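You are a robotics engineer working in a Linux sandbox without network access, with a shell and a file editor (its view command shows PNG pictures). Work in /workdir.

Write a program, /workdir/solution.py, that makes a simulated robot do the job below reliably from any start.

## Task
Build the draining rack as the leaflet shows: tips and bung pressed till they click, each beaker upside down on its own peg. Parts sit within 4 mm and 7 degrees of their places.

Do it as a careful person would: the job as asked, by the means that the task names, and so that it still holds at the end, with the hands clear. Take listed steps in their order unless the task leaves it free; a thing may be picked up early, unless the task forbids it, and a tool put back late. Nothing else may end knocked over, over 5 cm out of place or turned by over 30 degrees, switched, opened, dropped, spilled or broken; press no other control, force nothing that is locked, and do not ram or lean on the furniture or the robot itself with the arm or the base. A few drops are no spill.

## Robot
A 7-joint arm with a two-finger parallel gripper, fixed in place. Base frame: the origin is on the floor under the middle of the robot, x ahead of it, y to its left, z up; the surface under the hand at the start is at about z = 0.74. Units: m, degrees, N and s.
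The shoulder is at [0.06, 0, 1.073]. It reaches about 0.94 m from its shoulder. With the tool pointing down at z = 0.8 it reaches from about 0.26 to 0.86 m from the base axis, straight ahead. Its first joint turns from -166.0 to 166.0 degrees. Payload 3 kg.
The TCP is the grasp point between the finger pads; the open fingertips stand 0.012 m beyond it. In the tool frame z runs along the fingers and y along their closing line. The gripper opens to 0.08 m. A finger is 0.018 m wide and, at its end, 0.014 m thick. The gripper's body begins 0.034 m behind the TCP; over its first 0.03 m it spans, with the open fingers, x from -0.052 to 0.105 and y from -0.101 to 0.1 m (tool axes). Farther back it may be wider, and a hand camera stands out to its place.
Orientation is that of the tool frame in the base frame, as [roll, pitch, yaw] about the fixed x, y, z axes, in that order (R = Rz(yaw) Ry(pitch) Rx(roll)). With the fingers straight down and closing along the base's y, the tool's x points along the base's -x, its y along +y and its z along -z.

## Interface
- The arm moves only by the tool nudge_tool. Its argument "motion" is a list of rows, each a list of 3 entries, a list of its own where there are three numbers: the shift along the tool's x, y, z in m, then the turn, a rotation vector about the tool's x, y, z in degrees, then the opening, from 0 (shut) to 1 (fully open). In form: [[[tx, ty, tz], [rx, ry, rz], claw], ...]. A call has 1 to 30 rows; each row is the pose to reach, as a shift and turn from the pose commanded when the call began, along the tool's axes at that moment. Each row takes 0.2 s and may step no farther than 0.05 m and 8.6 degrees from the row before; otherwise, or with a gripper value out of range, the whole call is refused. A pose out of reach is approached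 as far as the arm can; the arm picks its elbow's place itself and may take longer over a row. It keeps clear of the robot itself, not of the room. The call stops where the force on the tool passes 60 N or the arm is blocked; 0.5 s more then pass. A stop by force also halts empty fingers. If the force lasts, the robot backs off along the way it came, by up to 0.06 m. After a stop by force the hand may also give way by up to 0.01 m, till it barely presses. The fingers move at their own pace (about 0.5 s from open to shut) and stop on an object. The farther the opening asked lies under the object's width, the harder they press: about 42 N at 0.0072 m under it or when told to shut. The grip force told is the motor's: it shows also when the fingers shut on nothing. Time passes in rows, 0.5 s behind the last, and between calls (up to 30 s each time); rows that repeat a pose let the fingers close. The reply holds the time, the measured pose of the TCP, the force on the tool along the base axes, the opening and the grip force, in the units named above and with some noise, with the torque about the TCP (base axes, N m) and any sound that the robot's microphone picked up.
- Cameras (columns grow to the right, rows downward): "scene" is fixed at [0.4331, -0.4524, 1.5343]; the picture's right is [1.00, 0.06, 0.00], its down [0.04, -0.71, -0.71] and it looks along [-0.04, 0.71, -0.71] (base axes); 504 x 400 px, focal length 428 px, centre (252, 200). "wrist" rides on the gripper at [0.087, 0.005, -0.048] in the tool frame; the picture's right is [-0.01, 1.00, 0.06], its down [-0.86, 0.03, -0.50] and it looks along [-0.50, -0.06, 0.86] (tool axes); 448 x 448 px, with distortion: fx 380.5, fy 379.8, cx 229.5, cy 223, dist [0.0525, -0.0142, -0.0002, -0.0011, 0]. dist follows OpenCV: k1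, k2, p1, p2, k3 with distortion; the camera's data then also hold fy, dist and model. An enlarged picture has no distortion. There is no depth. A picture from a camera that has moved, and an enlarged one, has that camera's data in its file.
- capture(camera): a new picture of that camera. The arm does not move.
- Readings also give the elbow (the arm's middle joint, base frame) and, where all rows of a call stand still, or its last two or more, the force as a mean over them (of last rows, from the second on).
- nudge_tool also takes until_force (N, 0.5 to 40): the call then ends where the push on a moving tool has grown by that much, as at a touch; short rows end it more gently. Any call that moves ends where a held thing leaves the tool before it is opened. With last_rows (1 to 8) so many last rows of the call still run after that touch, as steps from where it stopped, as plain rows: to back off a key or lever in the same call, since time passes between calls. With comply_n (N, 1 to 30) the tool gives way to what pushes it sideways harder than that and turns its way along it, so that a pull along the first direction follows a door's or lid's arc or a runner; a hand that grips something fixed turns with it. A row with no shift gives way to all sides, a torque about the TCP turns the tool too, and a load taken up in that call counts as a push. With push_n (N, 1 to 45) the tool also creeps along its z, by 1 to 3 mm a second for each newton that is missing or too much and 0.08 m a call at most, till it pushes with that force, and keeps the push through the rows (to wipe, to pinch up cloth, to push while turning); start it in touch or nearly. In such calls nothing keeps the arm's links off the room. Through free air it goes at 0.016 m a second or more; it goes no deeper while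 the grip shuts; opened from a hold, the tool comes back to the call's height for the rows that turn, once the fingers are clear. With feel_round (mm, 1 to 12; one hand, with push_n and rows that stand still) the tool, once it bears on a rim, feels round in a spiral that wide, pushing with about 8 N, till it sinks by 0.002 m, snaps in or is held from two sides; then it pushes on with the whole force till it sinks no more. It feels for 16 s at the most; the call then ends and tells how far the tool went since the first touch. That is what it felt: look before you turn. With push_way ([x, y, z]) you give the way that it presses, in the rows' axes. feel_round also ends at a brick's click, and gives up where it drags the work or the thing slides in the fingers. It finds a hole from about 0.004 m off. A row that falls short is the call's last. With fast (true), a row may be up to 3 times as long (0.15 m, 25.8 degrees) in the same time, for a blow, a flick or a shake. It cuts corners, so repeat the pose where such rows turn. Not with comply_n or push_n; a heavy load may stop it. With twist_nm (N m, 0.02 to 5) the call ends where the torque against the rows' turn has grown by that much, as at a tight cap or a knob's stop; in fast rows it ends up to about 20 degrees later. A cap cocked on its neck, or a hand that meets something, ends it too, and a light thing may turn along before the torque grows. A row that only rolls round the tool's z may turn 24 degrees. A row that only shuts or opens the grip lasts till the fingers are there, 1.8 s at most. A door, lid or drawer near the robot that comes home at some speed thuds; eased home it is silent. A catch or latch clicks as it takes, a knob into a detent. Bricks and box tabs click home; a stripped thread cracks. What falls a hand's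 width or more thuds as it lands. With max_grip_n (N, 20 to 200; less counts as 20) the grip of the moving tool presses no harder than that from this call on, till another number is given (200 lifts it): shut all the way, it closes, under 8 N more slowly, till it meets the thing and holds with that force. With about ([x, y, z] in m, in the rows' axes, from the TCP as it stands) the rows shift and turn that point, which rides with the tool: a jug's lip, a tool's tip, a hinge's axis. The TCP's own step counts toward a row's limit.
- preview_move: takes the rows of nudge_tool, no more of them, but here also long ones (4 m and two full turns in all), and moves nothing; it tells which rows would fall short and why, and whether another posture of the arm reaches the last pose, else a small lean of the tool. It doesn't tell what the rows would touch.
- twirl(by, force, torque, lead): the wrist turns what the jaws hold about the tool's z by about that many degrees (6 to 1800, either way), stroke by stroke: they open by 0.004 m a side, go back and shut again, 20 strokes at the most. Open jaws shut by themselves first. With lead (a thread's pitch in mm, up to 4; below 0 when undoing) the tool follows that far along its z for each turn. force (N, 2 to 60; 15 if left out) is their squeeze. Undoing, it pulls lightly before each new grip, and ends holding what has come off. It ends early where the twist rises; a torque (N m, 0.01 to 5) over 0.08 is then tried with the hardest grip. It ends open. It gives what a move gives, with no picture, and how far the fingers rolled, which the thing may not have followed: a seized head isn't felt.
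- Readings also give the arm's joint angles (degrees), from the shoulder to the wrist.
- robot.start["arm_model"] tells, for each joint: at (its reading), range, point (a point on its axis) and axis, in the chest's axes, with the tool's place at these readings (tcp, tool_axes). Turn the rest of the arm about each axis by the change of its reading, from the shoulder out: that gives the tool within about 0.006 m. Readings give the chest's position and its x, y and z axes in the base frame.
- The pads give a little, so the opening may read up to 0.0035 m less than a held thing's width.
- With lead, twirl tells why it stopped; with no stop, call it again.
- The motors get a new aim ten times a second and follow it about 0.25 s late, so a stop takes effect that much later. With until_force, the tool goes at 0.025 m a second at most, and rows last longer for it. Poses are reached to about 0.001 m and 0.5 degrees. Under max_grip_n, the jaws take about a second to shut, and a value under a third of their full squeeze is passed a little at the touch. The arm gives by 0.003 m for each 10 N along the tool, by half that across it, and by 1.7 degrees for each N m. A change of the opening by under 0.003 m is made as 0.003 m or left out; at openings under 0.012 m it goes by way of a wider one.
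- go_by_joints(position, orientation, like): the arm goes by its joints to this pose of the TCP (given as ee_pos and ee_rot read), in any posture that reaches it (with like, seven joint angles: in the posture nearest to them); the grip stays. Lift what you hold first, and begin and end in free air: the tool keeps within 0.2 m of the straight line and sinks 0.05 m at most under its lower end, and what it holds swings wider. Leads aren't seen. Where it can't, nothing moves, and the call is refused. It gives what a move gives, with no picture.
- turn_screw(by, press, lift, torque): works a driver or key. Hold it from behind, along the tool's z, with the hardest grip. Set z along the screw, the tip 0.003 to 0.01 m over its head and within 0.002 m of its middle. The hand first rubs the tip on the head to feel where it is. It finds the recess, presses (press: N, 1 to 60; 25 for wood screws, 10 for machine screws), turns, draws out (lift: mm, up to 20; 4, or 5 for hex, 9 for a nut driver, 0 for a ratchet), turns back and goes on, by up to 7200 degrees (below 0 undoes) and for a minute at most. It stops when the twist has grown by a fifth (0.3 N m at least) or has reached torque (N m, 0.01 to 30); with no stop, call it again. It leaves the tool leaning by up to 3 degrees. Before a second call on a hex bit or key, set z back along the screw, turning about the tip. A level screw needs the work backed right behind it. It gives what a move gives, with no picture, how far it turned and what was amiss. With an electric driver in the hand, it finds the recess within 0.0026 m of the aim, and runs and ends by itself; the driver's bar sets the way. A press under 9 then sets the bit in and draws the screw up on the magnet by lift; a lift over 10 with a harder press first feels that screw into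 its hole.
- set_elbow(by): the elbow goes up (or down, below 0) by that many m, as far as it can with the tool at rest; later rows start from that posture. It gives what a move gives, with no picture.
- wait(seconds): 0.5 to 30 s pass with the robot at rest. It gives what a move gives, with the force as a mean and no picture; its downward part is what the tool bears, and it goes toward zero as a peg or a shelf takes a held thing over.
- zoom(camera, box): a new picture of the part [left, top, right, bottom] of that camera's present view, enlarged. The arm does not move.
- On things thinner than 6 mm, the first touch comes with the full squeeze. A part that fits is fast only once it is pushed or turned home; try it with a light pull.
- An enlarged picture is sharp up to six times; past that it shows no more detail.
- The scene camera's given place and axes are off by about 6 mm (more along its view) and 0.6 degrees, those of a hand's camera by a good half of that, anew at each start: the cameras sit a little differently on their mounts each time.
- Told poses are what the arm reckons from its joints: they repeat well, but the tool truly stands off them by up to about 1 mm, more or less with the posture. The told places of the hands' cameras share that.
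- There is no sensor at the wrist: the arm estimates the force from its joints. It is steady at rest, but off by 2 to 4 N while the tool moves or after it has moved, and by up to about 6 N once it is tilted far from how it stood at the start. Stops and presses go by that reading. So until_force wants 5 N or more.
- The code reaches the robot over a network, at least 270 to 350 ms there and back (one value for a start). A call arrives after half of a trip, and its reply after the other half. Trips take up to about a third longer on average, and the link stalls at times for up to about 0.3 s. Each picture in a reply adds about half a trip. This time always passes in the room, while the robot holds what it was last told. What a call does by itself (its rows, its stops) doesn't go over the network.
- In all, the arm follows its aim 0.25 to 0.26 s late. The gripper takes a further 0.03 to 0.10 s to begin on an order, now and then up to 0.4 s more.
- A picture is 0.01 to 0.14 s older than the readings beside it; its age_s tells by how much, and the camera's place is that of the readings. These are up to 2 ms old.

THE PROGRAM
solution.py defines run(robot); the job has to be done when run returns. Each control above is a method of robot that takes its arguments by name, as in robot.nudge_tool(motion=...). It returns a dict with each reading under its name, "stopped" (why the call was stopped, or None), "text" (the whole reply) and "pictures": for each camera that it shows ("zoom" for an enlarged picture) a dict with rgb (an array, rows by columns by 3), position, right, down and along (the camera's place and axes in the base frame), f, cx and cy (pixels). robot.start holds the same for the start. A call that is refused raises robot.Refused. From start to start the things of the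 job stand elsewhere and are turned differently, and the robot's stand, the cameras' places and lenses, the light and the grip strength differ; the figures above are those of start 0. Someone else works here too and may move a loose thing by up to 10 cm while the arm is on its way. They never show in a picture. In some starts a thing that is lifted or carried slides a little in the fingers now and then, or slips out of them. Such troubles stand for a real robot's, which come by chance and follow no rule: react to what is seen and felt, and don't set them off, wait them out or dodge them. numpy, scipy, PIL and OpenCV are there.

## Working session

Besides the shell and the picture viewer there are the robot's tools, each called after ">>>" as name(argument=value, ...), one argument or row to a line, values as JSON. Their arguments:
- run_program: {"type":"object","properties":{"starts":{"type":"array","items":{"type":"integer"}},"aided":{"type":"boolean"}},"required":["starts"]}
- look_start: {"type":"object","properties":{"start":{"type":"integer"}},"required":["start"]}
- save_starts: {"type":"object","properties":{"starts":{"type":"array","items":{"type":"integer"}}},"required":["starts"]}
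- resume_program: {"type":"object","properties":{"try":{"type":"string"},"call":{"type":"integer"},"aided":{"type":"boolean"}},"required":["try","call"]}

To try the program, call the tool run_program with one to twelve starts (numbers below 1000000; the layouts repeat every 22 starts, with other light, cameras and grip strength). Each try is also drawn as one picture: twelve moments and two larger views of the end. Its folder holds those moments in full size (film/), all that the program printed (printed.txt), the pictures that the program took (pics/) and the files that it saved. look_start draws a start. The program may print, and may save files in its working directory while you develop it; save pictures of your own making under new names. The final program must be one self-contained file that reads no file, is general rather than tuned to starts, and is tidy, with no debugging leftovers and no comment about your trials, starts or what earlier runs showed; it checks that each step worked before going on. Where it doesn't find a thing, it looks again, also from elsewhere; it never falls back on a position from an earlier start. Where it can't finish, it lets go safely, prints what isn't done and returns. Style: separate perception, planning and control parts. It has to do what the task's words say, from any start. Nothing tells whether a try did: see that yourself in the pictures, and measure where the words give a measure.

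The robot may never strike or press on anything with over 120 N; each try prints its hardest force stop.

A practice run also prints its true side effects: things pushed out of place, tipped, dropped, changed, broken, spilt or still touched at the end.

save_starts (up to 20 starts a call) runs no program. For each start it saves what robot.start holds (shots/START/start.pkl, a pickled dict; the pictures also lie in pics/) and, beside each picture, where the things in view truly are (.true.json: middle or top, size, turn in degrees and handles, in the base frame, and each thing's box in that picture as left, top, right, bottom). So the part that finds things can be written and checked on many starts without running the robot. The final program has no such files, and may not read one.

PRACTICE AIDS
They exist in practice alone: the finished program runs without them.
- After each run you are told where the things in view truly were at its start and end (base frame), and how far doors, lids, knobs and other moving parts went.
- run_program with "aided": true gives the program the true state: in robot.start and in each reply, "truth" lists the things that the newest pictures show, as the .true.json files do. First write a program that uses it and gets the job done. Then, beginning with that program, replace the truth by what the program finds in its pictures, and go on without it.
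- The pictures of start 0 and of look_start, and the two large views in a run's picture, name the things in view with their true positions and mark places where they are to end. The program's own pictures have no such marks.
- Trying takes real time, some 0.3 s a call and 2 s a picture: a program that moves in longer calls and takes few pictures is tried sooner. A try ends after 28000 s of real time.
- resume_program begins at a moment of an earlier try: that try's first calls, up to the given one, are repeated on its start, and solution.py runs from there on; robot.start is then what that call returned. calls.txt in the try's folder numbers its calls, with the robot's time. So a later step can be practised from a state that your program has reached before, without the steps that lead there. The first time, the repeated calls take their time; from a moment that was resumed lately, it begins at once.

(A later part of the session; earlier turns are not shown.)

View /tmp/s.png

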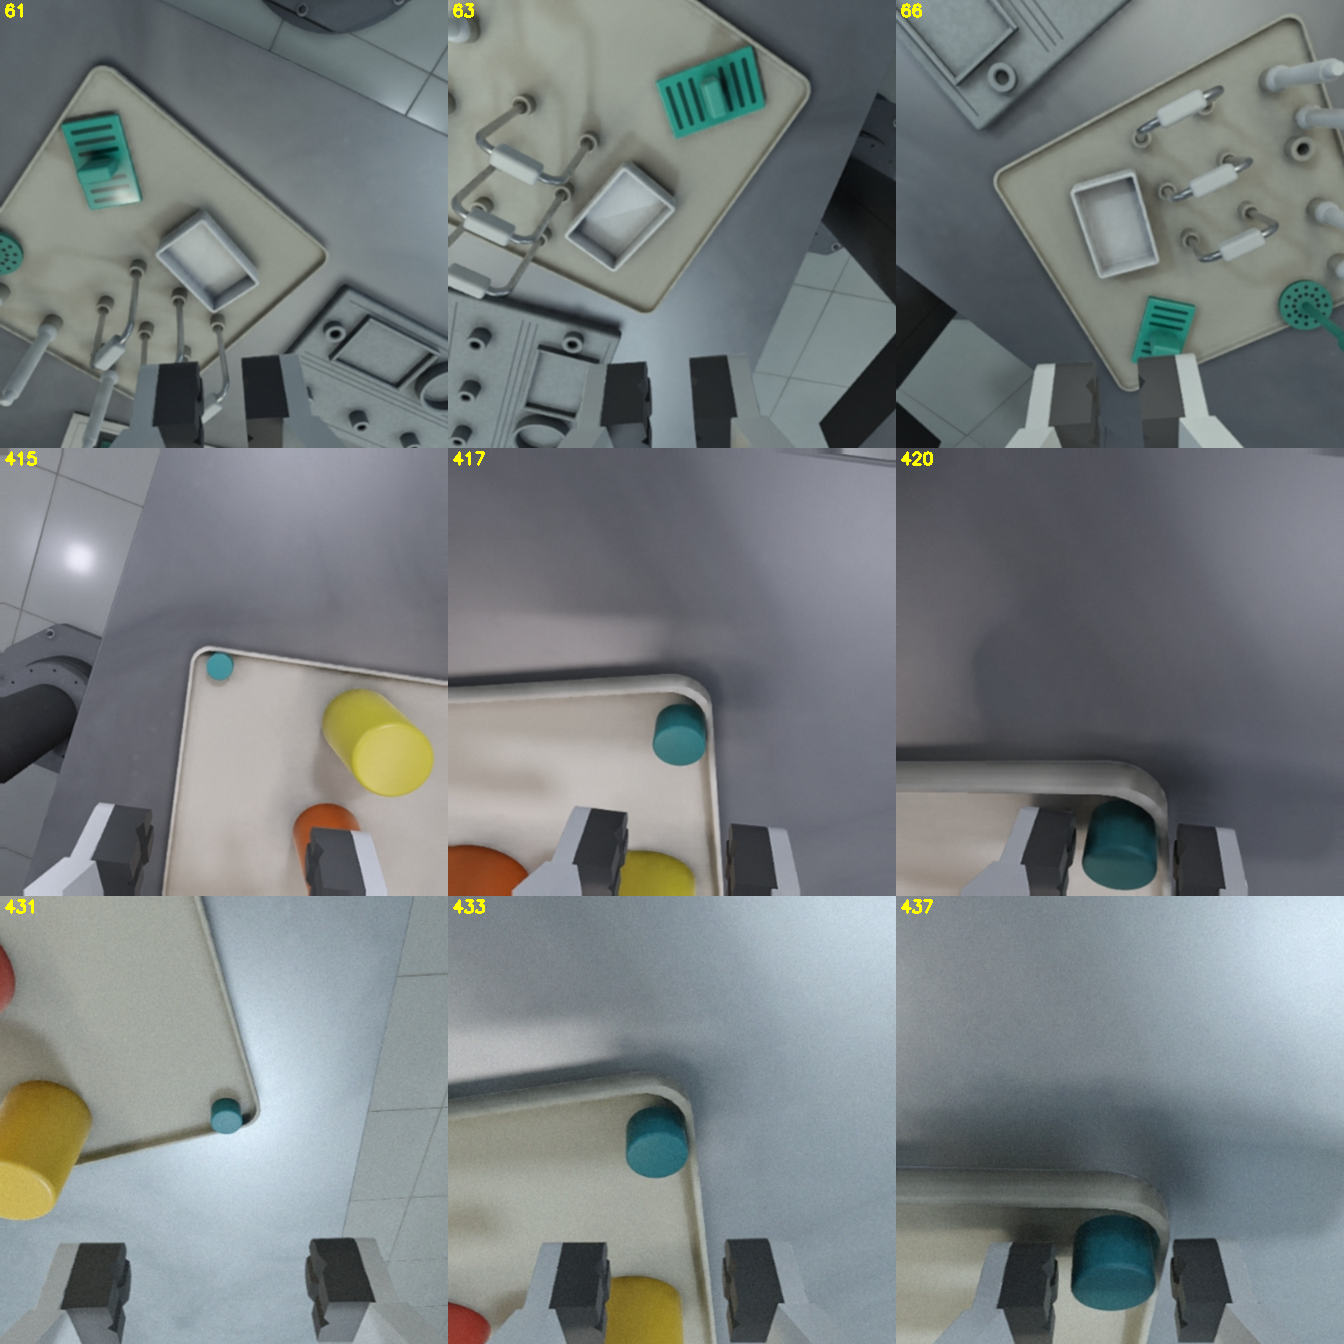

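```bash
cd /workdir && ls && wc -l src/* && cat src/10_geometry.py src/20_parts.py
```

```text
build.py
cal0.py
cal4.pkl
cals.pkl
cals2.pkl
cases.pkl
cases.py
cases_023.pkl
cases_024.pkl
col0.py
drop.py
ev.py
final_026.py
finals.py
hands.py
kin0.py
leaf0.py
leaf1.py
lg.sh
lib.py
meas2.py
meas_base.py
meas_parts.py
mont.py
nw.py
pics
pr2.py
pr3.py
pr_head.py
presses.py
probe_lib.py
raw.py
runs
shapes0.py
shots
show.py
solution.py
src
src_013
src_014
src_020
src_025
src_pre24
src_pre26
start0
sub.py
t47.py
t_bump.py
t_cal.py
t_case.py
t_det.py
t_fall.py
t_false.py
t_feat.py
t_h.py
t_hold.py
t_hold2.py
t_hold3.py
t_leaf.py
t_leaf2.py
t_leaf3.py
t_map.py
t_near.py
t_plan.py
t_rack.py
t_rng.py
t_room.py
t_scene.py
t_sur.py
t_sur2.py
tops.py
touches.py
vc.py
verify.py
vis0.py
vp.py
   219 src/10_geometry.py
   167 src/20_parts.py
   443 src/30_vision.py
   374 src/40_scene.py
   454 src/50_planning.py
   107 src/60_control.py
   480 src/70_job.py
    74 src/90_dev.py
  2318 total
"""Builds the draining rack in the order of the leaflet.

Perception fits surface models of the parts to the edges in wrist-camera pictures. Planning picks
a grasp that is clear of everything both where a part stands and where it has to go. Control
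moves the arm and seats parts by feel. The job at the end ties them together and checks each step.
"""
import itertools
from dataclasses import dataclass, replace
from functools import cached_property

import cv2
import numpy as np
from scipy.optimize import least_squares, linear_sum_assignment
from scipy.spatial import ConvexHull, Delaunay, cKDTree
from scipy.spatial.transform import Rotation

# ======================================================================================
# Geometry
# ======================================================================================

MM = 1e-3
X, Y, Z = np.eye(3)
inverse = np.linalg.inv


def turn(vector):
    """Rotation matrix of a rotation vector in degrees."""
    return cv2.Rodrigues(np.radians(np.asarray(vector, float)))[0]


def turn_vector(rotation):
    return Rotation.from_matrix(rotation).as_rotvec(degrees=True)


def frame(position=(0, 0, 0), rotation=np.eye(3)):
    pose = np.eye(4)
    pose[:3, :3], pose[:3, 3] = rotation, position
    return pose


def apply(pose, points):
    return np.asarray(points) @ pose[:3, :3].T + pose[:3, 3]


def shifted(pose, offset):
    return frame(offset) @ pose


def turned(pose, vector, pivot=None):
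    """The pose turned by a rotation vector about a pivot, by default its own origin."""
    pivot = pose[:3, 3] if pivot is None else pivot
    return frame(pivot, turn(vector)) @ frame(-pivot) @ pose


def unit(vectors):
    return vectors / np.maximum(np.linalg.norm(vectors, axis=-1, keepdims=True), 1e-12)


def heading(vector):
    return np.degrees(np.arctan2(vector[1], vector[0]))


def toward(angle):
    return np.array([np.cos(np.radians(angle)), np.sin(np.radians(angle)), 0.0])


def wrapped(angle, period=360.0):
    return (angle + period / 2) % period - period / 2


def angle_between(a, b):
    return np.degrees(np.arccos(np.clip(unit(a) @ unit(b), -1, 1)))


def gap(a, b):
    """Distance of two points as seen from above."""
    return float(np.hypot(a[0] - b[0], a[1] - b[1]))


def between(a, b, share):
    return frame(a[:3, 3] + share * (b - a)[:3, 3], a[:3, :3] @ turn(share * turn_vector(a[:3, :3].T @ b[:3, :3])))


def difference(a, b):
    """Distance and angle between two poses."""
    return np.linalg.norm((a - b)[:3, 3]), np.linalg.norm(turn_vector(a[:3, :3].T @ b[:3, :3]))


def gaps(points, point):
    return np.linalg.norm((np.asarray(points) - point)[..., :2], axis=-1)


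def hubs(points, known, reach):
    """Further places such that each point is within reach of one of them, or of a known one."""
    left = [point for point in points if all(gap(point, place) > reach for place in known)]
    if not left:
        return []
    options = [(a + b) / 2 for a, b in itertools.combinations_with_replacement(left, 2)]
    place = max(options, key=lambda place: sum(2 - (d / reach) ** 2 for d in gaps(left, place) if d < reach))
    return [place, *hubs(left, [place], reach)]


def grid(centre, reach, step):
    """A level square of points round the centre."""
    x, y = np.meshgrid(*[np.arange(-reach, reach + step / 2, step)] * 2)
    return np.dstack([x, y, 0 * x]) + centre


class Piece:
    """A profile of (radius, height, shows as an edge), in mm, swept round a point or a rectangle."""

    def __init__(self, profile, core=(0, 0), at=(0, 0, 0), rotation=np.eye(3), facets=6):
        profile = np.array(profile, float)
        angles = np.concatenate([np.linspace(q, q + 1, facets + 1) for q in range(4)]) * np.pi / 2
        corners = np.repeat([(1, 1), (-1, 1), (-1, -1), (1, -1)], facets + 1, axis=0) * core
        rims = corners + profile[:, None, :1] * np.c_[np.cos(angles), np.sin(angles)]
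        rims[profile[:, 0] == 0] = 0
        mesh = np.dstack([rims, np.repeat(profile[:, 1:2], len(angles), axis=1)])
        middles = (angles + np.append(angles[1:], 2 * np.pi)) / 2
        outward, upward = np.diff(profile[:, :2], axis=0).T[:, :, None]
        normals = np.dstack([upward * np.cos(middles), upward * np.sin(middles), -outward + 0 * middles])
        self.mesh = (mesh @ rotation.T + at) * MM
        self.normals = unit(normals) @ rotation.T
        self.sharp = profile[:, 2] > 0

    def faces(self):
        here, beside = self.mesh, np.roll(self.mesh, -1, axis=1)
        quads = np.stack([here[:-1], beside[:-1], beside[1:], here[1:]], axis=2).reshape(-1, 4, 3)
        real = np.linalg.norm(np.cross(quads[:, 2] - quads[:, 0], quads[:, 3] - quads[:, 1]), axis=1) > 1e-9
        return quads[real], self.normals.reshape(-1, 3)[real]

    def edges(self):
        """Rows of start, end, the normals of both neighbouring faces, and whether the edge is sharp."""
        padded = np.concatenate([self.normals[:1], self.normals, self.normals[-1:]])
        sharp = np.broadcast_to(self.sharp[:, None], self.mesh.shape[:2])
        around = np.dstack([self.mesh, np.roll(self.mesh, -1, axis=1), padded[:-1], padded[1:], sharp])
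        along = np.dstack([self.mesh[:-1], self.mesh[1:], np.roll(self.normals, 1, axis=1), self.normals,
                           0 * sharp[1:]])
        return np.vstack([around.reshape(-1, 13), along.reshape(-1, 13)])


class Shape:
    """The surface of a rigid thing, with sample points on all lines that can show as edges."""

    def __init__(self, pieces, scale=1.0, spacing=1.5):
        quads, self.normals = (np.concatenate(part) for part in zip(*(p.faces() for p in pieces)))
        self.quads = scale * quads
        edges = np.vstack([p.edges() for p in pieces])
        spans = edges[:, 3:6] - edges[:, :3]
        lengths = np.linalg.norm(spans, axis=1)
        marks = np.arange(spacing * MM / 2, lengths.sum(), spacing * MM)
        index = np.searchsorted(np.cumsum(lengths), marks)
        share = (np.cumsum(lengths)[index] - marks) / lengths[index]
        self.points = scale * (edges[index, 3:6] - share[:, None] * spans[index])
        self.tangents = unit(spans[index])
        self.sides = np.stack([edges[index, 6:9], edges[index, 9:12]])
        self.side_heights = (self.sides * self.points).sum(axis=2)
        self.sharp = edges[index, 12] > 0
        self.low, self.high = self.quads.min(axis=(0, 1)), self.quads.max(axis=(0, 1))
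        self.middle, self.radius = (self.low + self.high) / 2, np.linalg.norm(self.high - self.low) / 2
        self.skin, self.skin_normals = self.surface(300)
        self.usual_outline = len(self.outline(np.array([0.1, 0.1, 0.3]))[0])

    @cached_property
    def hull(self):
        return ConvexHull(self.quads.reshape(-1, 3))

    @cached_property
    def corners(self):
        return self.hull.points[self.hull.vertices]

    @cached_property
    def cloud(self):
        """Surface points about a millimetre apart."""
        return np.float32(self.surface(min(int(2 * self.hull.area / MM ** 2), 150000))[0])

    def resting(self, rotation):
        """The pose with this rotation that has the middle over the origin and the lowest point level with it."""
        x, y, _ = rotation @ self.middle
        return frame((-x, -y, -(self.corners @ rotation[2]).min()), rotation)

    def encloses(self, points, margin=0.0):
        """Which of the points lie within the convex hull."""
        return np.all(points @ self.hull.equations[:, :3].T + self.hull.equations[:, 3] < margin, axis=1)

    def hides(self, eye, points):
        """Which of the points this surface hides from the eye, all in the shape's own frame."""
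        corners, rays = self.quads - eye, points - eye
        heights = np.einsum("ij,ij->i", corners[:, 0], self.normals)
        front = heights < 0
        fences = unit(np.cross(np.roll(corners[front], -1, axis=1), corners[front]))
        inside = np.ones((len(points), front.sum()), bool)
        for side in range(4):
            inside &= rays @ fences[:, side].T >= -1e-9
        ray, quad = np.nonzero(inside)
        behind = np.einsum("ij,ij->i", rays[ray], self.normals[front][quad]) - heights[front][quad]
        hidden = np.zeros(len(points), bool)
        hidden[ray[behind < -0.15 * MM]] = True
        return hidden

    def outline(self, eye, most=None):
        """Points and tangents of the edges seen from the eye."""
        left, right = self.sides @ eye > self.side_heights
        index = np.flatnonzero((left != right) | (self.sharp & left))
        if most and len(index) > most:
            index = index[np.arange(most) * len(index) // most]
        index = index[~self.hides(eye, self.points[index])]
        return self.points[index], self.tangents[index]

    def surface(self, count):
        """Points spread evenly over the surface, with their normals."""
        random = np.random.default_rng(0)
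        triangles = np.concatenate([self.quads[:, [0, 1, 2]], self.quads[:, [0, 2, 3]]])
        areas = np.linalg.norm(np.cross(*(triangles[:, k] - triangles[:, 0] for k in (1, 2))), axis=1)
        index = np.searchsorted(np.cumsum(areas), (np.arange(count) + 0.5) / count * areas.sum())
        points = np.einsum("ij,ijk->ik", random.dirichlet(np.ones(3), count), triangles[index])
        return points, np.tile(self.normals, (2, 1))[index]


# ======================================================================================
# The parts, in mm at nominal size, with z up from each part's foot
# ======================================================================================

PEG_SOCKETS = [(x, 46) for x in (-117, -39, 39, 117)]
HOOP_SOCKETS = [(x, y) for x in (-142, -105, -68) for y in (-16, -72)]
PANEL_DISCS = [(x, 62) for x in (-44.4, -14.8, 14.8, 44.4)]
PLATE_TOP, PEG_PIVOT, PEG_PLAY = 16, 24, 3.5
LEAFLET_SLOPE, LEAFLET_FOOT = 60, 5 * MM


def rounded(radius, height, fillet, sharp=0):
    """Profile of a rounded upper corner and the flat top inside it."""
    return [(radius, height - fillet, 0), (radius - 0.29 * fillet, height - 0.29 * fillet, sharp),
            (radius - fillet + 0.01, height, 0), (0, height, 0)]


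def socket(at, outer, top, bore, chamfer, **form):
    profile = [(outer, PLATE_TOP, 0), (outer, top, 1), (bore + chamfer, top, 0), (bore, top - chamfer, 1),
               (bore, PLATE_TOP, 0)]
    return Piece(profile, at=(*at, 0), **form)


def stripe(radius, core, at, facets=1):
    return Piece([(radius, 0, 1), (0, 0, 0)], core, at, facets=facets)


def wire(path, radius):
    """Round rods from corner to corner of a path in the y-z plane."""
    return [Piece([(radius, 0, 0), (radius, np.hypot(y1 - y0, z1 - z0), 0)], at=(0, y0, z0), facets=4,
                  rotation=turn(-X * heading((z1 - z0, y1 - y0))))
            for (y0, z0), (y1, z1) in zip(path, path[1:])]


RACK = [
    Piece([(3, 0, 0), *rounded(3, PLATE_TOP, 3)], core=(157, 87), facets=2),
    *(socket(at, 9.83, 31.8, 4.86, 0.8) for at in PEG_SOCKETS),
    *(socket(at, 7.86, 29.9, 3.54, 1.7) for at in HOOP_SOCKETS),
    socket((-12, -44), 33.3, 29.9, 28.75, 1.8, facets=10),
    socket((78, -44), 4.1, 24, 0.1, 1.5, core=(42.7, 28.7), facets=1),
    socket((143, -44), 10.35, 24.7, 5.33, 0.8),
    *(stripe(0.94, (149.5, 0), (0, y, 16.35)) for y in (-80.15, -4.5, 2.7, 9.9, 74.8))]
PANEL = [stripe(0.1, (60.7, 34.2), (0, 44.8, 0.05)), *(stripe(8.5, (0, 0), (*at, 0.1), 4) for at in PANEL_DISCS)]
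LEAFLET = [stripe(0.1, (210, 148.5), (-126.2, 148.5, 0)), *PANEL]
DISH = [Piece([(0, 0, 0), (1.5, 0, 0), (3, 1.8, 0), (3, 24.1, 1), (0.4, 24.1, 1), (0.4, 3, 0), (0, 3, 0)],
              core=(38.9, 24.9), facets=2)]
BUNG = [Piece([(0, 0, 0), (3.6, 0, 0), (5.1, 1.5, 0), (5.1, 6.3, 0), (8.9, 6.3, 0), (10.44, 7.8, 0),
               (10.44, 22.2, 0), (9.07, 23.65, 1), (0, 23.65, 0)])]
GRATE = [
    Piece([(0, 0, 0), (0.01, 0, 0), (1, 1, 0), *rounded(1, 7.7, 1, 1)], core=(36.6, 22.3), facets=1),
    Piece([(2.5, 7.7, 0), *rounded(2.5, 36, 2.5)], core=(3.3, 10), facets=2),
    *(stripe(1.88, (0, 15.4), (side * (11.67 + 9 * k), 0, 8.35), 2) for side in (1, -1) for k in range(3))]
HOOP = [
    Piece([(0, 78.9, 0), (0.01, 78.9, 0), (1.8, 79.6, 0), (2.5, 81.4, 0), *rounded(2.5, 91.9, 2.5)],
          core=(3.5, 12.5), facets=2),
    *wire([(-28, 0), (-28, 75), (-26.3, 80.6), (-22.6, 83.9), (-18, 85), (18, 85), (22.6, 83.9), (26.3, 80.6),
           (28, 75), (28, 0)], 2.95)]
POT = [Piece([(0, 0, 0), (26, 0, 0), (27.8, 1.8, 0), (27.8, 79.7, 1), (25.9, 79.7, 1), (25.9, 3, 0), (0, 3, 0)],
             facets=10)]
INSERT = [Piece([(0, 0, 0), (22, 0, 0), (23.8, 2, 0), (23.8, 7.1, 1), (3.8, 7.1, 0), (3.8, 84.8, 0), (5.85, 84.8, 0),
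                 (7.85, 86.8, 0), (7.85, 101.2, 0), (5.9, 103.2, 0), (0, 103.2, 0)], facets=8)]
PEG = [Piece([(0, 0, 0), (3, 0, 0), (4.5, 1.5, 0), (4.5, 15.3, 0), (9.47, 15.3, 0), (9.47, 18.7, 0), (6.6, 21, 0),
              (6.6, 90.3, 1), (4.55, 90.3, 0), (4.55, 97.7, 0), (3.4, 99.2, 1), (0, 99.2, 0)])]
TIP = [Piece([(0, 9, 0), (4.9, 9, 0), (4.9, 0, 1), (10.05, 0, 1), *rounded(10.05, 13.6, 1, 1)])]
BEAKER = [Piece([(0, 64.4, 0), (21.7, 64.4, 0), (25.8, 0, 1), (27.75, 0, 1), *rounded(23.7, 67.7, 2, 1)], facets=10)]


@dataclass(frozen=True)
class Hold:
    """Where the TCP goes on a part, the width between the pads, and the turn of their closing line from y.

    In an endwise hold they close along z instead.
    """
    at: tuple
    width: float
    yaw: float = 0
    cost: float = 0
    endwise: bool = False


@dataclass(frozen=True, eq=False)
class Kind:
    """A kind of part: its looks, its seats on the rack, how deep it goes into them, and how it is handled.

    Holds are for the upright part. Falls are its turns about x and y when it has fallen over, pinches are
    where it can be gripped then, and rights is the tilt from which it stands up by itself.
    """
    name: str
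    tint: str
    pieces: list
    seats: list
    depth: float
    holds: list
    falls: list
    pinches: list
    rights: float = 0
    round: bool = True
    squeeze: float = 200
    pressed: bool = False
    clicks: bool = False
    scale: float = 1.0

    @cached_property
    def shape(self):
        return Shape(self.pieces, self.scale)

    @property
    def stands(self):
        return self.rights > 0

    @property
    def small(self):
        return self.shape.radius < 25 * MM

    @property
    def wobbles(self):
        """Pegs have some play in their sockets, and what is on them leans along."""
        return self.seats[0][:2] in PEG_SOCKETS

    @property
    def mm(self):
        return self.scale * MM


PARTS = [
    Kind("dish", "pale", DISH, [(78, -44, 16)], depth=8, round=False, squeeze=25,
         holds=[*(Hold((x, 0, 25), 55.8, 0, abs(x) / 20) for x in (0, 14, 28)),
                *(Hold((40.6, y, 25), 2.6, 90, 2 + abs(y) / 20) for y in (0, -12, 12)),
                *(Hold((x, 26.6, 25), 2.6, 0, 2 + abs(x) / 20) for x in (0, -26, 26))],
         falls=[(0, 90), (90, 0), (0, 180)], rights=40,
         pinches=[Hold((30, 0, 12), 55.8), Hold((0, 0, 12), 55.8), Hold((40.6, 17, 18), 2.6, 90, 2),
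                  Hold((40.6, -17, 18), 2.6, 90, 2)]),
    Kind("bung", "dark", BUNG, [(143, -44, 18)], depth=6.3, pressed=True, clicks=True,
         holds=[Hold((0, 0, 25), 20.9), Hold((0, 0, 28), 20.9, cost=2)],
         falls=[(0, 90), (0, 180)], rights=3,
         pinches=[*(Hold((0, 0, z), 20.9) for z in (12, 16, 20)), Hold((0, 0, 11.8), 23.65, cost=1, endwise=True)]),
    Kind("grate", "teal", GRATE, [(78, -44, 19.8)], depth=21, round=False,
         holds=[Hold((0, 0, 36), 11.6, 90), Hold((0, 0, 37), 25, 0, 1), Hold((0, 7, 38), 11.6, 90, 2),
                Hold((0, 0, 40), 11.6, 90, 2), Hold((4, 0, 40), 25, 0, 3)],
         falls=[(111, 0), (0, 138)], rights=52,
         pinches=[Hold((26, 0, 4), 46.6), Hold((0, 0, 4), 46.6), Hold((0, 4, 28), 11.6, 90)]),
    Kind("hoop", "grey", HOOP, [(x, -44, 16) for x in (-142, -105, -68)], depth=14, round=False, pressed=True,
         holds=[Hold((0, 0, 86), 12, 90), Hold((0, 0, 92), 12, 90, 1), Hold((0, 0, 72), 61.9, 0, 6)],
         falls=[(0, 88), (0, 180)],
         pinches=[*(Hold((0, 0, z), 61.9) for z in (68, 40, 12)), *(Hold((0, 28, z), 5.9, cost=3) for z in (62, 14)),
                  Hold((0, 0, 85.4), 13, cost=2, endwise=True)]),
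    Kind("pot", "grey", POT, [(-12, -44, 16.5)], depth=14, squeeze=25,
         holds=[Hold((0, 0, 72), 55.6), Hold((0, 0, 78), 55.6, cost=1), Hold((5, 0, 74), 55.6, cost=4)],
         falls=[(0, 90), (0, 180)], rights=16, pinches=[Hold((0, 0, z), 55.6) for z in (12, 40, 68)]),
    Kind("insert", "teal", INSERT, [(-12, -44, 20.8)], depth=77,
         holds=[Hold((0, 0, 96), 15.7), Hold((0, 0, 101), 15.7, cost=1)],
         falls=[(0, 99.6)], rights=20,
         pinches=[Hold((0, 0, 94), 15.7), *(Hold((0, 0, z), 7.6, cost=1) for z in (66, 44, 22)),
                  Hold((18, 0, 3.55), 7.1, cost=2, endwise=True)]),
    Kind("peg", "pale", PEG, [(*at, 17.2) for at in PEG_SOCKETS], depth=15.3, pressed=True,
         holds=[Hold((0, 0, 83), 13.2), Hold((0, 0, 90), 13.2, cost=1)],
         falls=[(0, 92.3)], pinches=[*(Hold((0, 0, z), 13.2) for z in (82, 62, 36)), Hold((0, 0, 17), 18.9, cost=3)]),
    Kind("tip", "teal", TIP, [(*at, 108) for at in PEG_SOCKETS], depth=9, pressed=True, clicks=True,
         holds=[Hold((0, 0, 15), 20.1), Hold((0, 0, 17.5), 20.1, cost=1), Hold((3.5, 0, 15), 20.1, cost=2.5),
                Hold((0, 0, 20), 20.1, cost=3), Hold((0, 0, 22), 20.1, cost=7)],
         falls=[(0, 90), (0, 180)], rights=36,
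         pinches=[*(Hold((0, 0, z), 20.1) for z in (4, 9)), Hold((7, 0, 6.8), 13.6, cost=1, endwise=True)]),
    Kind("beaker", "vivid", BEAKER, [(*at, 57.2) for at in PEG_SOCKETS], depth=64.4, squeeze=20,
         holds=[Hold((0, 0, 58), 50), Hold((0, 0, 66), 49, cost=1), Hold((5, 0, 64), 49, cost=4)],
         falls=[(0, 93.5), (0, 180)], rights=16,
         pinches=[Hold((0, 0, 54), 49.5), Hold((0, 0, 33), 52), Hold((0, 0, 12), 54.5),
                  Hold((20, 0, 33.85), 67.7, cost=2, endwise=True)])]
```

```bash
cd /workdir && cat src/50_planning.py
```

```text
# ======================================================================================
# Planning
# ======================================================================================

FULL_OPENING = 80 * MM
PLAY = 9 * MM
WRIST_RADIUS = 0.11
PAD_PLACES = [(0, 0, 0), (0, 6, 0.5), (4, 7, 1.5), (-4, 7, 1.5), (6.3, 9.3, 4), (-6.3, 9.3, 4)]  # tool x, z and cost


def tool_rotation(yaw, pitch=0.0):
    """Fingers down and the camera looking along the yaw; a pitch swings the fingers toward the camera."""
    return turn(Z * yaw) @ np.diag([-1.0, 1.0, -1.0]) @ turn(Y * pitch)


def box_points(low, high, spacing):
    axes = [np.linspace(a, b, int(np.ceil((b - a) / spacing)) + 1) for a, b in zip(low, high)]
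    points = np.stack(np.meshgrid(*axes), axis=-1).reshape(-1, 3)
    return points[np.any((points == low) | (points == high), axis=1)] * MM


FINGER = np.vstack([box_points((-9, 0, -12), (9, 14, 12), 2), box_points((-11, 5, -34), (11, 27, -10), 3)])
FINGERTIP = box_points((-9, 0, 12), (9, 14, 12), 5)
HAND = np.vstack([box_points((-22, -102, -58), (22, 102, -34), 5), box_points((-33, -104, -105), (33, 104, -58), 7),
                  box_points((-53, -18, -85), (-22, 18, -38), 5), box_points((22, -26, -90), (116, 32, -33), 5),
                  box_points((-50, -50, -250), (50, 50, -105), 14)])
FINGER_CORNERS, HAND_CORNERS = (points[ConvexHull(points).vertices] for points in (FINGER, HAND))


def finger_points(opening, finger=FINGER):
    finger = finger + Y * opening / 2
    return np.vstack([finger, finger * (1, -1, 1)])


def finger_gaps(tool, opening, points):
    """How far the points nearby are from where the fingers pass as they shut; under the fingertips it counts triple."""
    x, y, z = apply(inverse(tool), points[gaps(points, tool[:3, 3]) < 0.08]).T
    across = np.maximum(np.abs(y) - opening / 2 - 14 * MM, (opening - PLAY) / 2 - np.abs(y))
    return np.linalg.norm(np.maximum([np.abs(x) - 9 * MM, across, 3 * (z - 12 * MM)], 0), axis=0)


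def body_points(opening, held=None):
    """Points on the hand, on the fingers and on what they hold, in the tool frame."""
    load = [held.corners, apply(held.pose, held.shape.skin)] if held else []
    return np.vstack([HAND, finger_points(opening), *load])


class Kinematics:
    def __init__(self, start):
        model = start["arm_model"]
        chest = frame(start["chest position"], np.array(start["chest axes"]).T)
        self.rest, self.limits = np.array(model["at"]), np.array(model["range"])
        self.points = apply(chest, model["point"])
        self.axes = unit(np.array(model["axis"]) @ chest[:3, :3].T)
        self.tool = chest @ frame(model["tcp"], Rotation.from_matrix(np.array(model["tool_axes"]).T).as_matrix())
        self.shoulder = self.points[0]

    def forward(self, joints):
        """The tool's pose, and a point and the direction of each joint's axis."""
        pose, lines = np.eye(4), []
        for point, axis, angle in zip(self.points, self.axes, joints - self.rest):
            lines.append((apply(pose, point), pose[:3, :3] @ axis))
            rotation = turn(axis * angle)
            pose = pose @ frame(point - rotation @ point, rotation)
        return pose @ self.tool, np.array(lines)

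    def path(self, start, end):
        """The tool's poses while all joints turn evenly from one posture to another."""
        steps = int(np.abs(np.subtract(end, start)).max() / 2) + 2
        return [self.forward(joints)[0] for joints in np.linspace(start, end, steps)]

    def solve(self, pose, reserve=6.0):
        """Joint angles for the pose with the elbow up and well inside all limits, or None."""
        bearing = heading(pose[:3, 3] - self.shoulder)
        joints = np.array([bearing, 20, 0, 100, 0, 60, wrapped(bearing + 135 - heading(pose[:3, 1])) - 45])
        for _ in range(20):
            tool, lines = self.forward(joints)
            error = np.r_[(pose - tool)[:3, 3], 0.2 * cv2.Rodrigues(pose[:3, :3] @ tool[:3, :3].T)[0].ravel()]
            if np.linalg.norm(error) < 1e-4:
                joints[6] = wrapped(joints[6] + 45) - 45
                inside = np.all((joints > self.limits[:, 0] + 5 + reserve) & (joints < self.limits[:, 1] - 5 - reserve))
                return joints if inside and joints[3] > 30 + reserve and joints[5] > 5 + reserve else None
            slopes = np.c_[np.cross(lines[:, 1], tool[:3, 3] - lines[:, 0]), 0.2 * lines[:, 1]].T
            slopes[:, 2] = 0
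            step = np.degrees(slopes.T @ np.linalg.solve(slopes @ slopes.T + 1e-5 * np.eye(6), error))
            joints = joints + step * min(1, 25 / np.abs(step).max())
        return None


class Relief:
    """Height maps of the things round a place, grown by each of some margins (mm)."""

    def __init__(self, things, floor, centre, reach=0.25, step=1, margins=(1, 2, 3, 5, 8, 12, 17)):
        self.corner, self.step, self.margins = centre[:2] - reach, step * MM, margins
        self.size = int(2 * reach / self.step)
        heights = np.full((self.size, self.size), floor, np.float32)
        for thing in things:
            if gap(thing.middle, centre) < 1.5 * reach + thing.shape.radius:
                points = apply(thing.pose, thing.shape.cloud)
                np.maximum.at(heights, self.cells(points), np.float32(points[:, 2]))
        heights[[0, -1]] = heights[:, [0, -1]] = floor
        discs = [np.uint8(np.linalg.norm(grid(np.zeros(3), m // step, 1), axis=2) < m // step + 0.5) for m in margins]
        self.layers = [cv2.dilate(heights, disc) + margin * MM for disc, margin in zip(discs, margins)]

    def cells(self, points):
        return tuple(np.clip((points[:, :2] - self.corner) / self.step, 0, self.size - 1).astype(int).T)

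    def room(self, points):
        """The widest margin by which the points clear everything, also on their way straight up."""
        cells = self.cells(points)
        return max((m for m, layer in zip(self.margins, self.layers) if np.all(points[:, 2] > layer[cells])), default=0)


def spins(kind, pose):
    """The poses in which a part looks as it does in this one."""
    first = heading(pose[2]) if kind.round and abs(pose[2, 2]) < 0.9 else 0
    step = 10 if kind.round else 180
    return np.array([pose @ frame(rotation=turn(Z * (first + spin))) for spin in range(0, 360, step)])


def grips(part):
    """Yields tool poses in the part's frame, each with the width between the pads and a cost."""
    kind = part.kind
    for hold in kind.pinches if part.fallen else kind.holds:
        if part.fallen:
            ways = itertools.product((-90, 90) if hold.endwise and kind.round else range(-180, 180, 4), PAD_PLACES)
        else:
            ways = [(pitch, (0, 0, abs(pitch) / 20)) for pitch in (0, 10, -10, 20, -20, 30, -30, 40, 47)]
        place = frame(np.array(hold.at) * kind.mm, turn(X * 90 * hold.endwise))
        for pitch, (pad_x, pad_z, cost) in ways:
            for flip in (0, 180) if any(hold.at[:2]) or hold.endwise else (0,):
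                grip = place @ frame(rotation=tool_rotation(hold.yaw + flip, pitch))
                yield grip @ frame((-pad_x * MM, 0, -pad_z * MM)), hold.width * kind.mm, hold.cost + cost


class Seat:
    """A goal at which a part has to get one pose; the place is where it rests, by default on its foot."""

    def __init__(self, pose, place=None):
        self.pose, self.place = pose, pose[:3, 3] if place is None else place

    def poses(self, kind, grip):
        yield 0, spins(kind, self.pose)


@dataclass
class Spot:
    """A flat goal, where a part may head any way, tilted about the closing line; the first tilt is best."""
    place: np.ndarray
    tilts: list = (0,)

    @cached_property
    def headings(self):
        return np.array([frame(self.place, turn(Z * yaw)) for yaw in range(0, 360, 15)])

    def poses(self, kind, grip):
        for tilt in self.tilts if abs(grip[2, 1]) < 0.5 else ():
            for sign in (1, -1) if tilt else (1,):
                rest = kind.shape.resting(turn(sign * tilt * grip[:3, 1]))
                yield abs(tilt - self.tilts[0]) / 8, self.headings @ rest


class Bed(Spot):
    """A flat goal, where a fallen part lies on the same side as it does now."""

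    def __init__(self, place, part):
        super().__init__(place)
        self.fall = max((np.array([*fall, 0]) for fall in part.kind.falls if max(fall) < 180),
                        key=lambda fall: np.abs(turn(fall)[2]) @ np.abs(part.pose[2, :3]))

    def poses(self, kind, grip):
        axis = np.cross(Z, unit(grip[:3, 2] * (1, 1, 0)))
        axis = axis if kind.round else np.sign(np.round(axis @ self.fall)) * unit(self.fall)
        if axis @ axis > 0.5:
            yield 0, self.headings @ kind.shape.resting(turn(max(self.fall) * axis))


@dataclass
class Transfer:
    """How to move a part to a goal: the tool's pose in the part's frame, and the part's pose at the end."""
    part: Thing
    goal: object
    grip: np.ndarray
    width: float
    end: np.ndarray
    cost: float


class Planner:
    def __init__(self, kinematics, camera, scene):
        self.kinematics, self.camera, self.scene = kinematics, camera, scene

    def overview(self, margin, without=()):
        return Relief(self.scene.things(without), self.scene.level + 15 * MM, self.scene.rack.middle, 0.8, 5, (margin,))

    def is_free(self, pose, held=None):
        """Whether the hand can get to this pose and has plenty of room there."""
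        body = body_points(FULL_OPENING, held)
        return self.kinematics.solve(pose) is not None and self.overview(55).room(apply(pose, body)) > 0

    def route(self, start, goal, body, margin):
        """Poses from above the start to above the goal along which the body's points keep the margin."""
        relief, shoulder = self.overview(margin), self.kinematics.shoulder

        def moved(pose, height, reach):
            outward = (pose[:3, 3] - shoulder) * (1, 1, 0)
            return shifted(pose, Z * max(height - pose[2, 3], 0) - unit(outward) * max(gap(outward, 0 * Z) - reach, 0))

        def clear(poses):
            return all(relief.room(apply(pose, body)) for pose in poses)

        lowest = min(start[2, 3], goal[2, 3])
        options = itertools.product(np.arange(0, 0.46, 0.015), (1.0, 0.7, 0.6, 0.5))
        for rise, reach in sorted(options, key=lambda option: option[0] - 0.2 * option[1]):
            stations = (start, 1), (start, reach), (goal, reach), (goal, 1)
            corners = [moved(pose, lowest + rise, farthest) for pose, farthest in stations]
            if not clear(corners):
                continue
            corners = corners[:1] + [b for a, b in zip(corners, corners[1:]) if not np.allclose(a, b)]
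            joints = [self.kinematics.solve(pose, 0.0) for pose in corners]
            if any(angles is None for angles in joints):
                continue
            legs = list(map(self.kinematics.path, joints, joints[1:]))
            if all(map(clear, legs)):
                return legs
        return None

    def viewpoint(self, thing, unlike, distances=(0.26, 0.33, 0.42)):
        """A free pose that shows as much as possible of the thing, from another side than the given pose does."""
        relief, others = self.overview(30), self.scene.things([thing])
        body = body_points(FULL_OPENING)
        old_way = thing.middle - (unlike @ self.camera.in_tool)[:3, 3]
        options = []
        for yaw, tilt, distance in itertools.product(range(0, 360, 20), (10, 25, 38), distances):
            pose = looking_at(self.camera, thing.middle, yaw, tilt, distance)
            if relief.room(apply(pose, body)):
                eye = (pose @ self.camera.in_tool)[:3, 3]
                points = apply(thing.pose, thing.shape.outline(apply(inverse(thing.pose), eye), 30)[0])
                spread = min(angle_between(old_way, thing.middle - eye), 45) / 45
                turning = difference(pose, unlike)[1] / 360
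                options.append((1.5 * hidden_by(others, eye, points).mean() - spread + turning + 2 * distance, pose))
        options.sort(key=lambda option: option[0])
        return next((pose for _, pose in options if self.kinematics.solve(pose) is not None), None)

    def crowding(self, tool, opening, relief, floor):
        """A cost for how little room the hand has in this pose."""
        scene, fingers = self.scene, apply(tool, finger_points(opening))
        finger_room = relief.room(fingers)
        if finger_room < 1:
            return np.inf
        hand = apply(tool, HAND)
        hand_room = min(relief.room(hand), (hand[:, 2].min() - min(floor, scene.level + 4 * MM)) / MM)
        low = hand[hand[:, 2] < scene.level + 22 * MM]
        if len(low) and len(scene.bumps):
            hand_room = min(hand_room, cKDTree(low).query(scene.bumps, distance_upper_bound=0.02)[0].min() / MM - 2)
        if hand_room < 3:
            return np.inf
        cost = 6 * max(1 - finger_room / 8, 0) ** 2 + 8 * max(1 - hand_room / 17, 0) ** 2
        return cost + 2 * np.linalg.norm(np.exp(-0.5 * (finger_gaps(tool, opening, scene.bumps) / (3 * MM)) ** 2))

    def reaches(self, tool, rise):
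        """Whether the arm gets to the pose and up from it, with its wrist well clear of everything."""
        joints = self.kinematics.solve(tool)
        if joints is None or self.kinematics.solve(shifted(tool, Z * rise)) is None:
            return False
        wrist = self.kinematics.forward(joints)[1][5, 0]
        points = np.vstack([apply(thing.pose, thing.shape.skin) for thing in self.scene.things()])
        return min(wrist[2] - self.scene.level, np.linalg.norm(points - wrist, axis=1).min()) > WRIST_RADIUS

    def strains(self, tools, width, floor, like=None):
        """Costs for how far tool poses slant and are turned; infinite where the hand would meet the floor."""
        if like is None:
            like = tool_rotation(heading(tools[0, :3, 3] - self.kinematics.shoulder) + 45)
        slants, turns = (np.degrees(np.arccos(np.clip(cosines, -1, 1))) for cosines in
                         (-tools[:, 2, 2], ((tools[:, :3, :3] * like[:3, :3]).sum(axis=(1, 2)) - 1) / 2))
        fingers, hand = ((tools[:, 2, :3] @ corners.T).min(axis=1) + tools[:, 2, 3]
                         for corners in (finger_points(width + PLAY, FINGER_CORNERS), HAND_CORNERS))
        possible = (slants < 78) & (np.abs(tools[:, 2, 1]) < 0.35) & (fingers > floor + 1.5 * MM) \
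            & (hand > self.scene.level + 3 * MM)
        return np.where(possible, (slants / 30) ** 2 + turns / 300, np.inf)

    def easiest(self, poses, grip, width, relief, floor, rise, like=None, limit=np.inf):
        """Of a part's poses the one in which the grip is easiest, after its cost."""
        tools = poses @ grip
        options = [(cost + self.crowding(tools[k], width + PLAY, relief, floor), k)
                   for k, cost in enumerate(self.strains(tools, width, floor, like)) if cost < limit]
        return next(((cost, poses[k]) for cost, k in sorted(options) if cost < limit and self.reaches(tools[k], rise)),
                    (np.inf, None))

    def transfer(self, part, goal, like=None, without=(), also=(), limit=np.inf, origin=None):
        """The easiest way to take the part where it is, or else at an origin, and bring it to the goal; or None."""
        others = [*self.scene.things([part, *without]), *also]
        there = Relief(others, 0, goal.place)
        if origin:
            here, floor = Relief(others, 0, origin.place), origin.place[2]
        else:
            here, floor = Relief(others + [part] * part.fallen, 0, part.middle), part.corners[:, 2].min()
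        options, best, as_it_is = [], None, [(0, spins(part.kind, part.pose))]
        for grip, width, cost in grips(part):
            for _, starts in origin.poses(part.kind, grip) if origin else as_it_is:
                least = cost + self.strains(starts @ grip, width, floor, like).min()
                for extra, ends in goal.poses(part.kind, grip) if least < limit else ():
                    strain = self.strains(ends @ grip, width, goal.place[2]).min()
                    options.append((least + extra + strain, cost + extra, grip, width, starts, ends))
        for least, cost, grip, width, starts, ends in sorted(options, key=lambda option: option[0]):
            if least >= limit:
                break
            taking, start = self.easiest(starts, grip, width, here, floor, 0.13, like, limit - cost)
            if start is None:
                continue
            setting, end = self.easiest(ends, grip, width, there, goal.place[2], 0.1, None, limit - cost - taking)
            if end is not None:
                taken = replace(part, pose=start) if origin else part
                limit, spin = cost + taking + setting, inverse(taken.pose) @ start
                best = Transfer(taken, goal, spin @ grip, width, end @ inverse(spin), limit)
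        return best

    def cheapest(self, part, ways, limit=np.inf):
        """The easiest transfer by one of the ways, each an extra cost, an origin and a goal; or None."""
        best = None
        for extra, origin, goal in ways:
            if plan := self.transfer(part, goal, limit=limit - extra, origin=origin):
                best, limit = plan, plan.cost + extra
        return best

    def reorient(self, held, pose, width):
        """The equivalent of the pose that suits the way in which a part now sits in the hand, or None."""
        there = Relief(self.scene.things(), 0, pose[:3, 3])
        return self.easiest(spins(held.kind, pose), inverse(held.pose), width, there, self.scene.level, 0.1)[1]

    def fingertips_on(self, part, like):
        """The pose in which the shut fingers stand on top of a part, or None.

        What snaps home is pressed with the edge of one finger, which lands far more softly than both do flat.
        """
        relief, rolls = Relief(self.scene.things([part]), 0, part.top), (15, -15) if part.kind.clicks else (0,)
        poses = [frame(part.top, tool_rotation(yaw) @ turn(X * roll)) @ frame(-MM * (13 * np.sign(roll) * Y + 12 * Z))
                 for yaw in range(0, 360, 15) for roll in rolls]
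        poses.sort(key=lambda pose: self.crowding(pose, 0, relief, self.scene.level) + difference(pose, like)[1] / 300)
        return next((pose for pose in poses if self.reaches(pose, 0.05)), None)

    def widest(self, tool, opening):
        """How far beyond an opening the fingers have room to part in this pose."""
        relief = Relief(self.scene.things(), 0, tool[:3, 3])
        openings = np.minimum(opening + np.arange(0, 17, 4) * MM, FULL_OPENING)
        roomy = [relief.room(apply(tool, finger_points(wider))) >= 3
                 and finger_gaps(tool, wider, self.scene.bumps).min(initial=1) > 4 * MM for wider in openings[1:]]
        return openings[np.cumprod(roomy).sum()]

    def free_spots(self, part, count):
        """Flat spots where the part is in nobody's way, each after its cost."""
        scene = self.scene
        spots, room = scene.table, scene.elbow_room(scene.table, [part] * part.fallen)
        cost = gaps(spots, part.middle) + 10 * np.maximum(gaps(spots, scene.shoulder) - 0.74, 0)
        cost[room < (part.shape.radius if part.fallen else part.shape.high[0]) + 12 * MM] = np.inf
        for other in scene.things([part, scene.rack, scene.leaflet]) + scene.to_come(part.kind):
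            wanted = 0.15 if part.fallen or other.shape.high[2] < part.shape.high[2] - 0.025 else 0.11
            cost += 20 * np.maximum(wanted - gaps(spots, other.middle), 0)
        if part.fallen:
            cost += 15 * np.maximum(0.13 - room, 0)
            cost[np.isfinite(cost) & (gaps(spots, part.middle) < 10 * MM)] = 0
        for _ in range(count):
            if np.isfinite(cost).any():
                yield 5 * cost.min(), spots[cost.argmin()] + Z * 2 * MM
                cost[gaps(spots, spots[cost.argmin()]) < (0.07 if part.fallen else 0.03)] = np.inf

    def parking(self, part, tilts=(0,)):
        """A transfer of the part to a free spot, where it is let go at one of the tilts; or None."""
        return self.cheapest(part, [(cost, None, Spot(spot, tilts)) for cost, spot in self.free_spots(part, 6)])

    def way_back(self, held, plan):
        """Where a held part can be put down: where it was taken, or else just as it hangs on a free spot."""
        pose = self.reorient(held, plan.part.pose, plan.width)
        for _, spot in self.free_spots(plan.part, 3):
            if pose is None:
                poses = np.array([shifted(held.shape.resting(tool_rotation(yaw) @ held.pose[:3, :3]), spot)
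                                  for yaw in range(0, 360, 15)])
                there = Relief(self.scene.things(), 0, spot)
                pose = self.easiest(poses, inverse(held.pose), plan.width, there, self.scene.level, 0.1)[1]
        return plan.part.pose if pose is None else pose

    def uprights(self, part, spot):
        """Goals at which a fallen part is upright again: an open seat if it can't stand, else a stool or the spot."""
        kind, scene = part.kind, self.scene
        if not kind.stands:
            return [Seat(scene.seat(kind, number)) for number in scene.open_seats(kind)]
        return [Spot(place, np.linspace(0, kind.rights, 4)) for place in scene.stools(kind) or [spot]]

    def righting(self, part):
        """A transfer that stands a fallen part up, or None."""
        spots = self.free_spots(part, 1 if self.scene.stools(part.kind) else 4)
        return self.cheapest(part, [(cost, None, goal) for cost, spot in spots for goal in self.uprights(part, spot)])

    def laying_out(self, part, limit):
        """A transfer toward laying a fallen part where it can be righted for less than the limit, or None."""
        beds = [Bed(spot, part) for _, spot in self.free_spots(part, 8)]
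        ways = [(0.2 * rank, bed, goal) for rank, bed in enumerate(beds) for goal in self.uprights(part, bed.place)]
        onward = self.cheapest(part, ways, limit)
        note('onward', onward and (round(onward.cost, 1), onward.part.middle * 1000))  # DEV
        if not onward:
            return None
        bed = min(beds, key=lambda bed: gap(bed.place, onward.part.middle))
        ways = [(0, None, Seat(onward.part.pose, bed.place))]
        if gap(bed.place, part.middle) > 0.04 or part.tilt > 150:
            ways.append((6, None, bed))
        elif angle_between(onward.part.pose[:3, 2], part.pose[:3, 2]) < 10:
            return None
        plan = self.cheapest(part, ways)
        if not plan and part.tilt > 150 and part.kind.round:
            plan = self.parking(part, (102, 114))
        return plan if plan or limit < np.inf else self.clearing(part, bed, np.inf)

    def clearing(self, part, goal, cost):
        """A transfer that takes away what is most in the way of this part, if that helps much; or None."""
        near = sorted((other for other in self.scene.loose if other is not part and other.kind.stands),
                      key=lambda other: gap(other.middle, part.middle))
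        near = [other for other in near[:5] if gap(other.middle, part.middle) < 0.14]
        for count in range(1, 2 + (cost > 12) + (cost > 20)):
            blocker, limit = None, min(cost - 4, 0.6 * cost)
            for group in itertools.combinations(near, count):
                if plan := self.transfer(part, goal, without=group, limit=limit):
                    blocker, limit = group[0], plan.cost
            if blocker:
                return self.parking(blocker)
        return None

    def forestalling(self, part, goal):
        """A transfer that takes away what would be hemmed in once this part is at its goal; or None."""
        scene = self.scene
        for other in scene.loose:
            coming = scene.to_come(other.kind)
            if other.kind.stands and not other.fallen and coming and gap(other.middle, goal.place) < 0.15 \
                    and other.top[2] + 0.02 < goal.place[2] + part.shape.high[2]:
                seat = Seat(scene.seat(other.kind, scene.open_seats(other.kind)[0]))
                later = self.transfer(other, seat, without=scene.loose, also=coming)
                note('forestall', other.kind.name, other.middle * 1000, later and later.cost)  # DEV
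                plan = self.parking(other) if not later or later.cost > 9 else None
                if plan and (not later or plan.cost < later.cost - 4):
                    return plan
        return None

    def detour(self, part, goal, cost):
        """What has to be moved before a part goes to its goal, which costs this much as things stand; or None."""
        if not part.fallen:
            return self.forestalling(part, goal) or (self.clearing(part, goal, cost) if cost > 7 else None)
        plan = self.righting(part) if part.kind.stands else None
        return self.laying_out(part, 0.8 * (plan.cost if plan else cost) - 3) or plan


def looking_at(camera, target, yaw, tilt, distance):
    """The tool pose in which the camera sees the target along the yaw, tilted up from straight down."""
    position, way = camera.in_tool[:3, 3], camera.in_tool[:3, 2]
    rotation = tool_rotation(yaw, heading((way[2], -way[0])) - tilt)
    return frame(target - rotation @ (position + distance * way), rotation)
```

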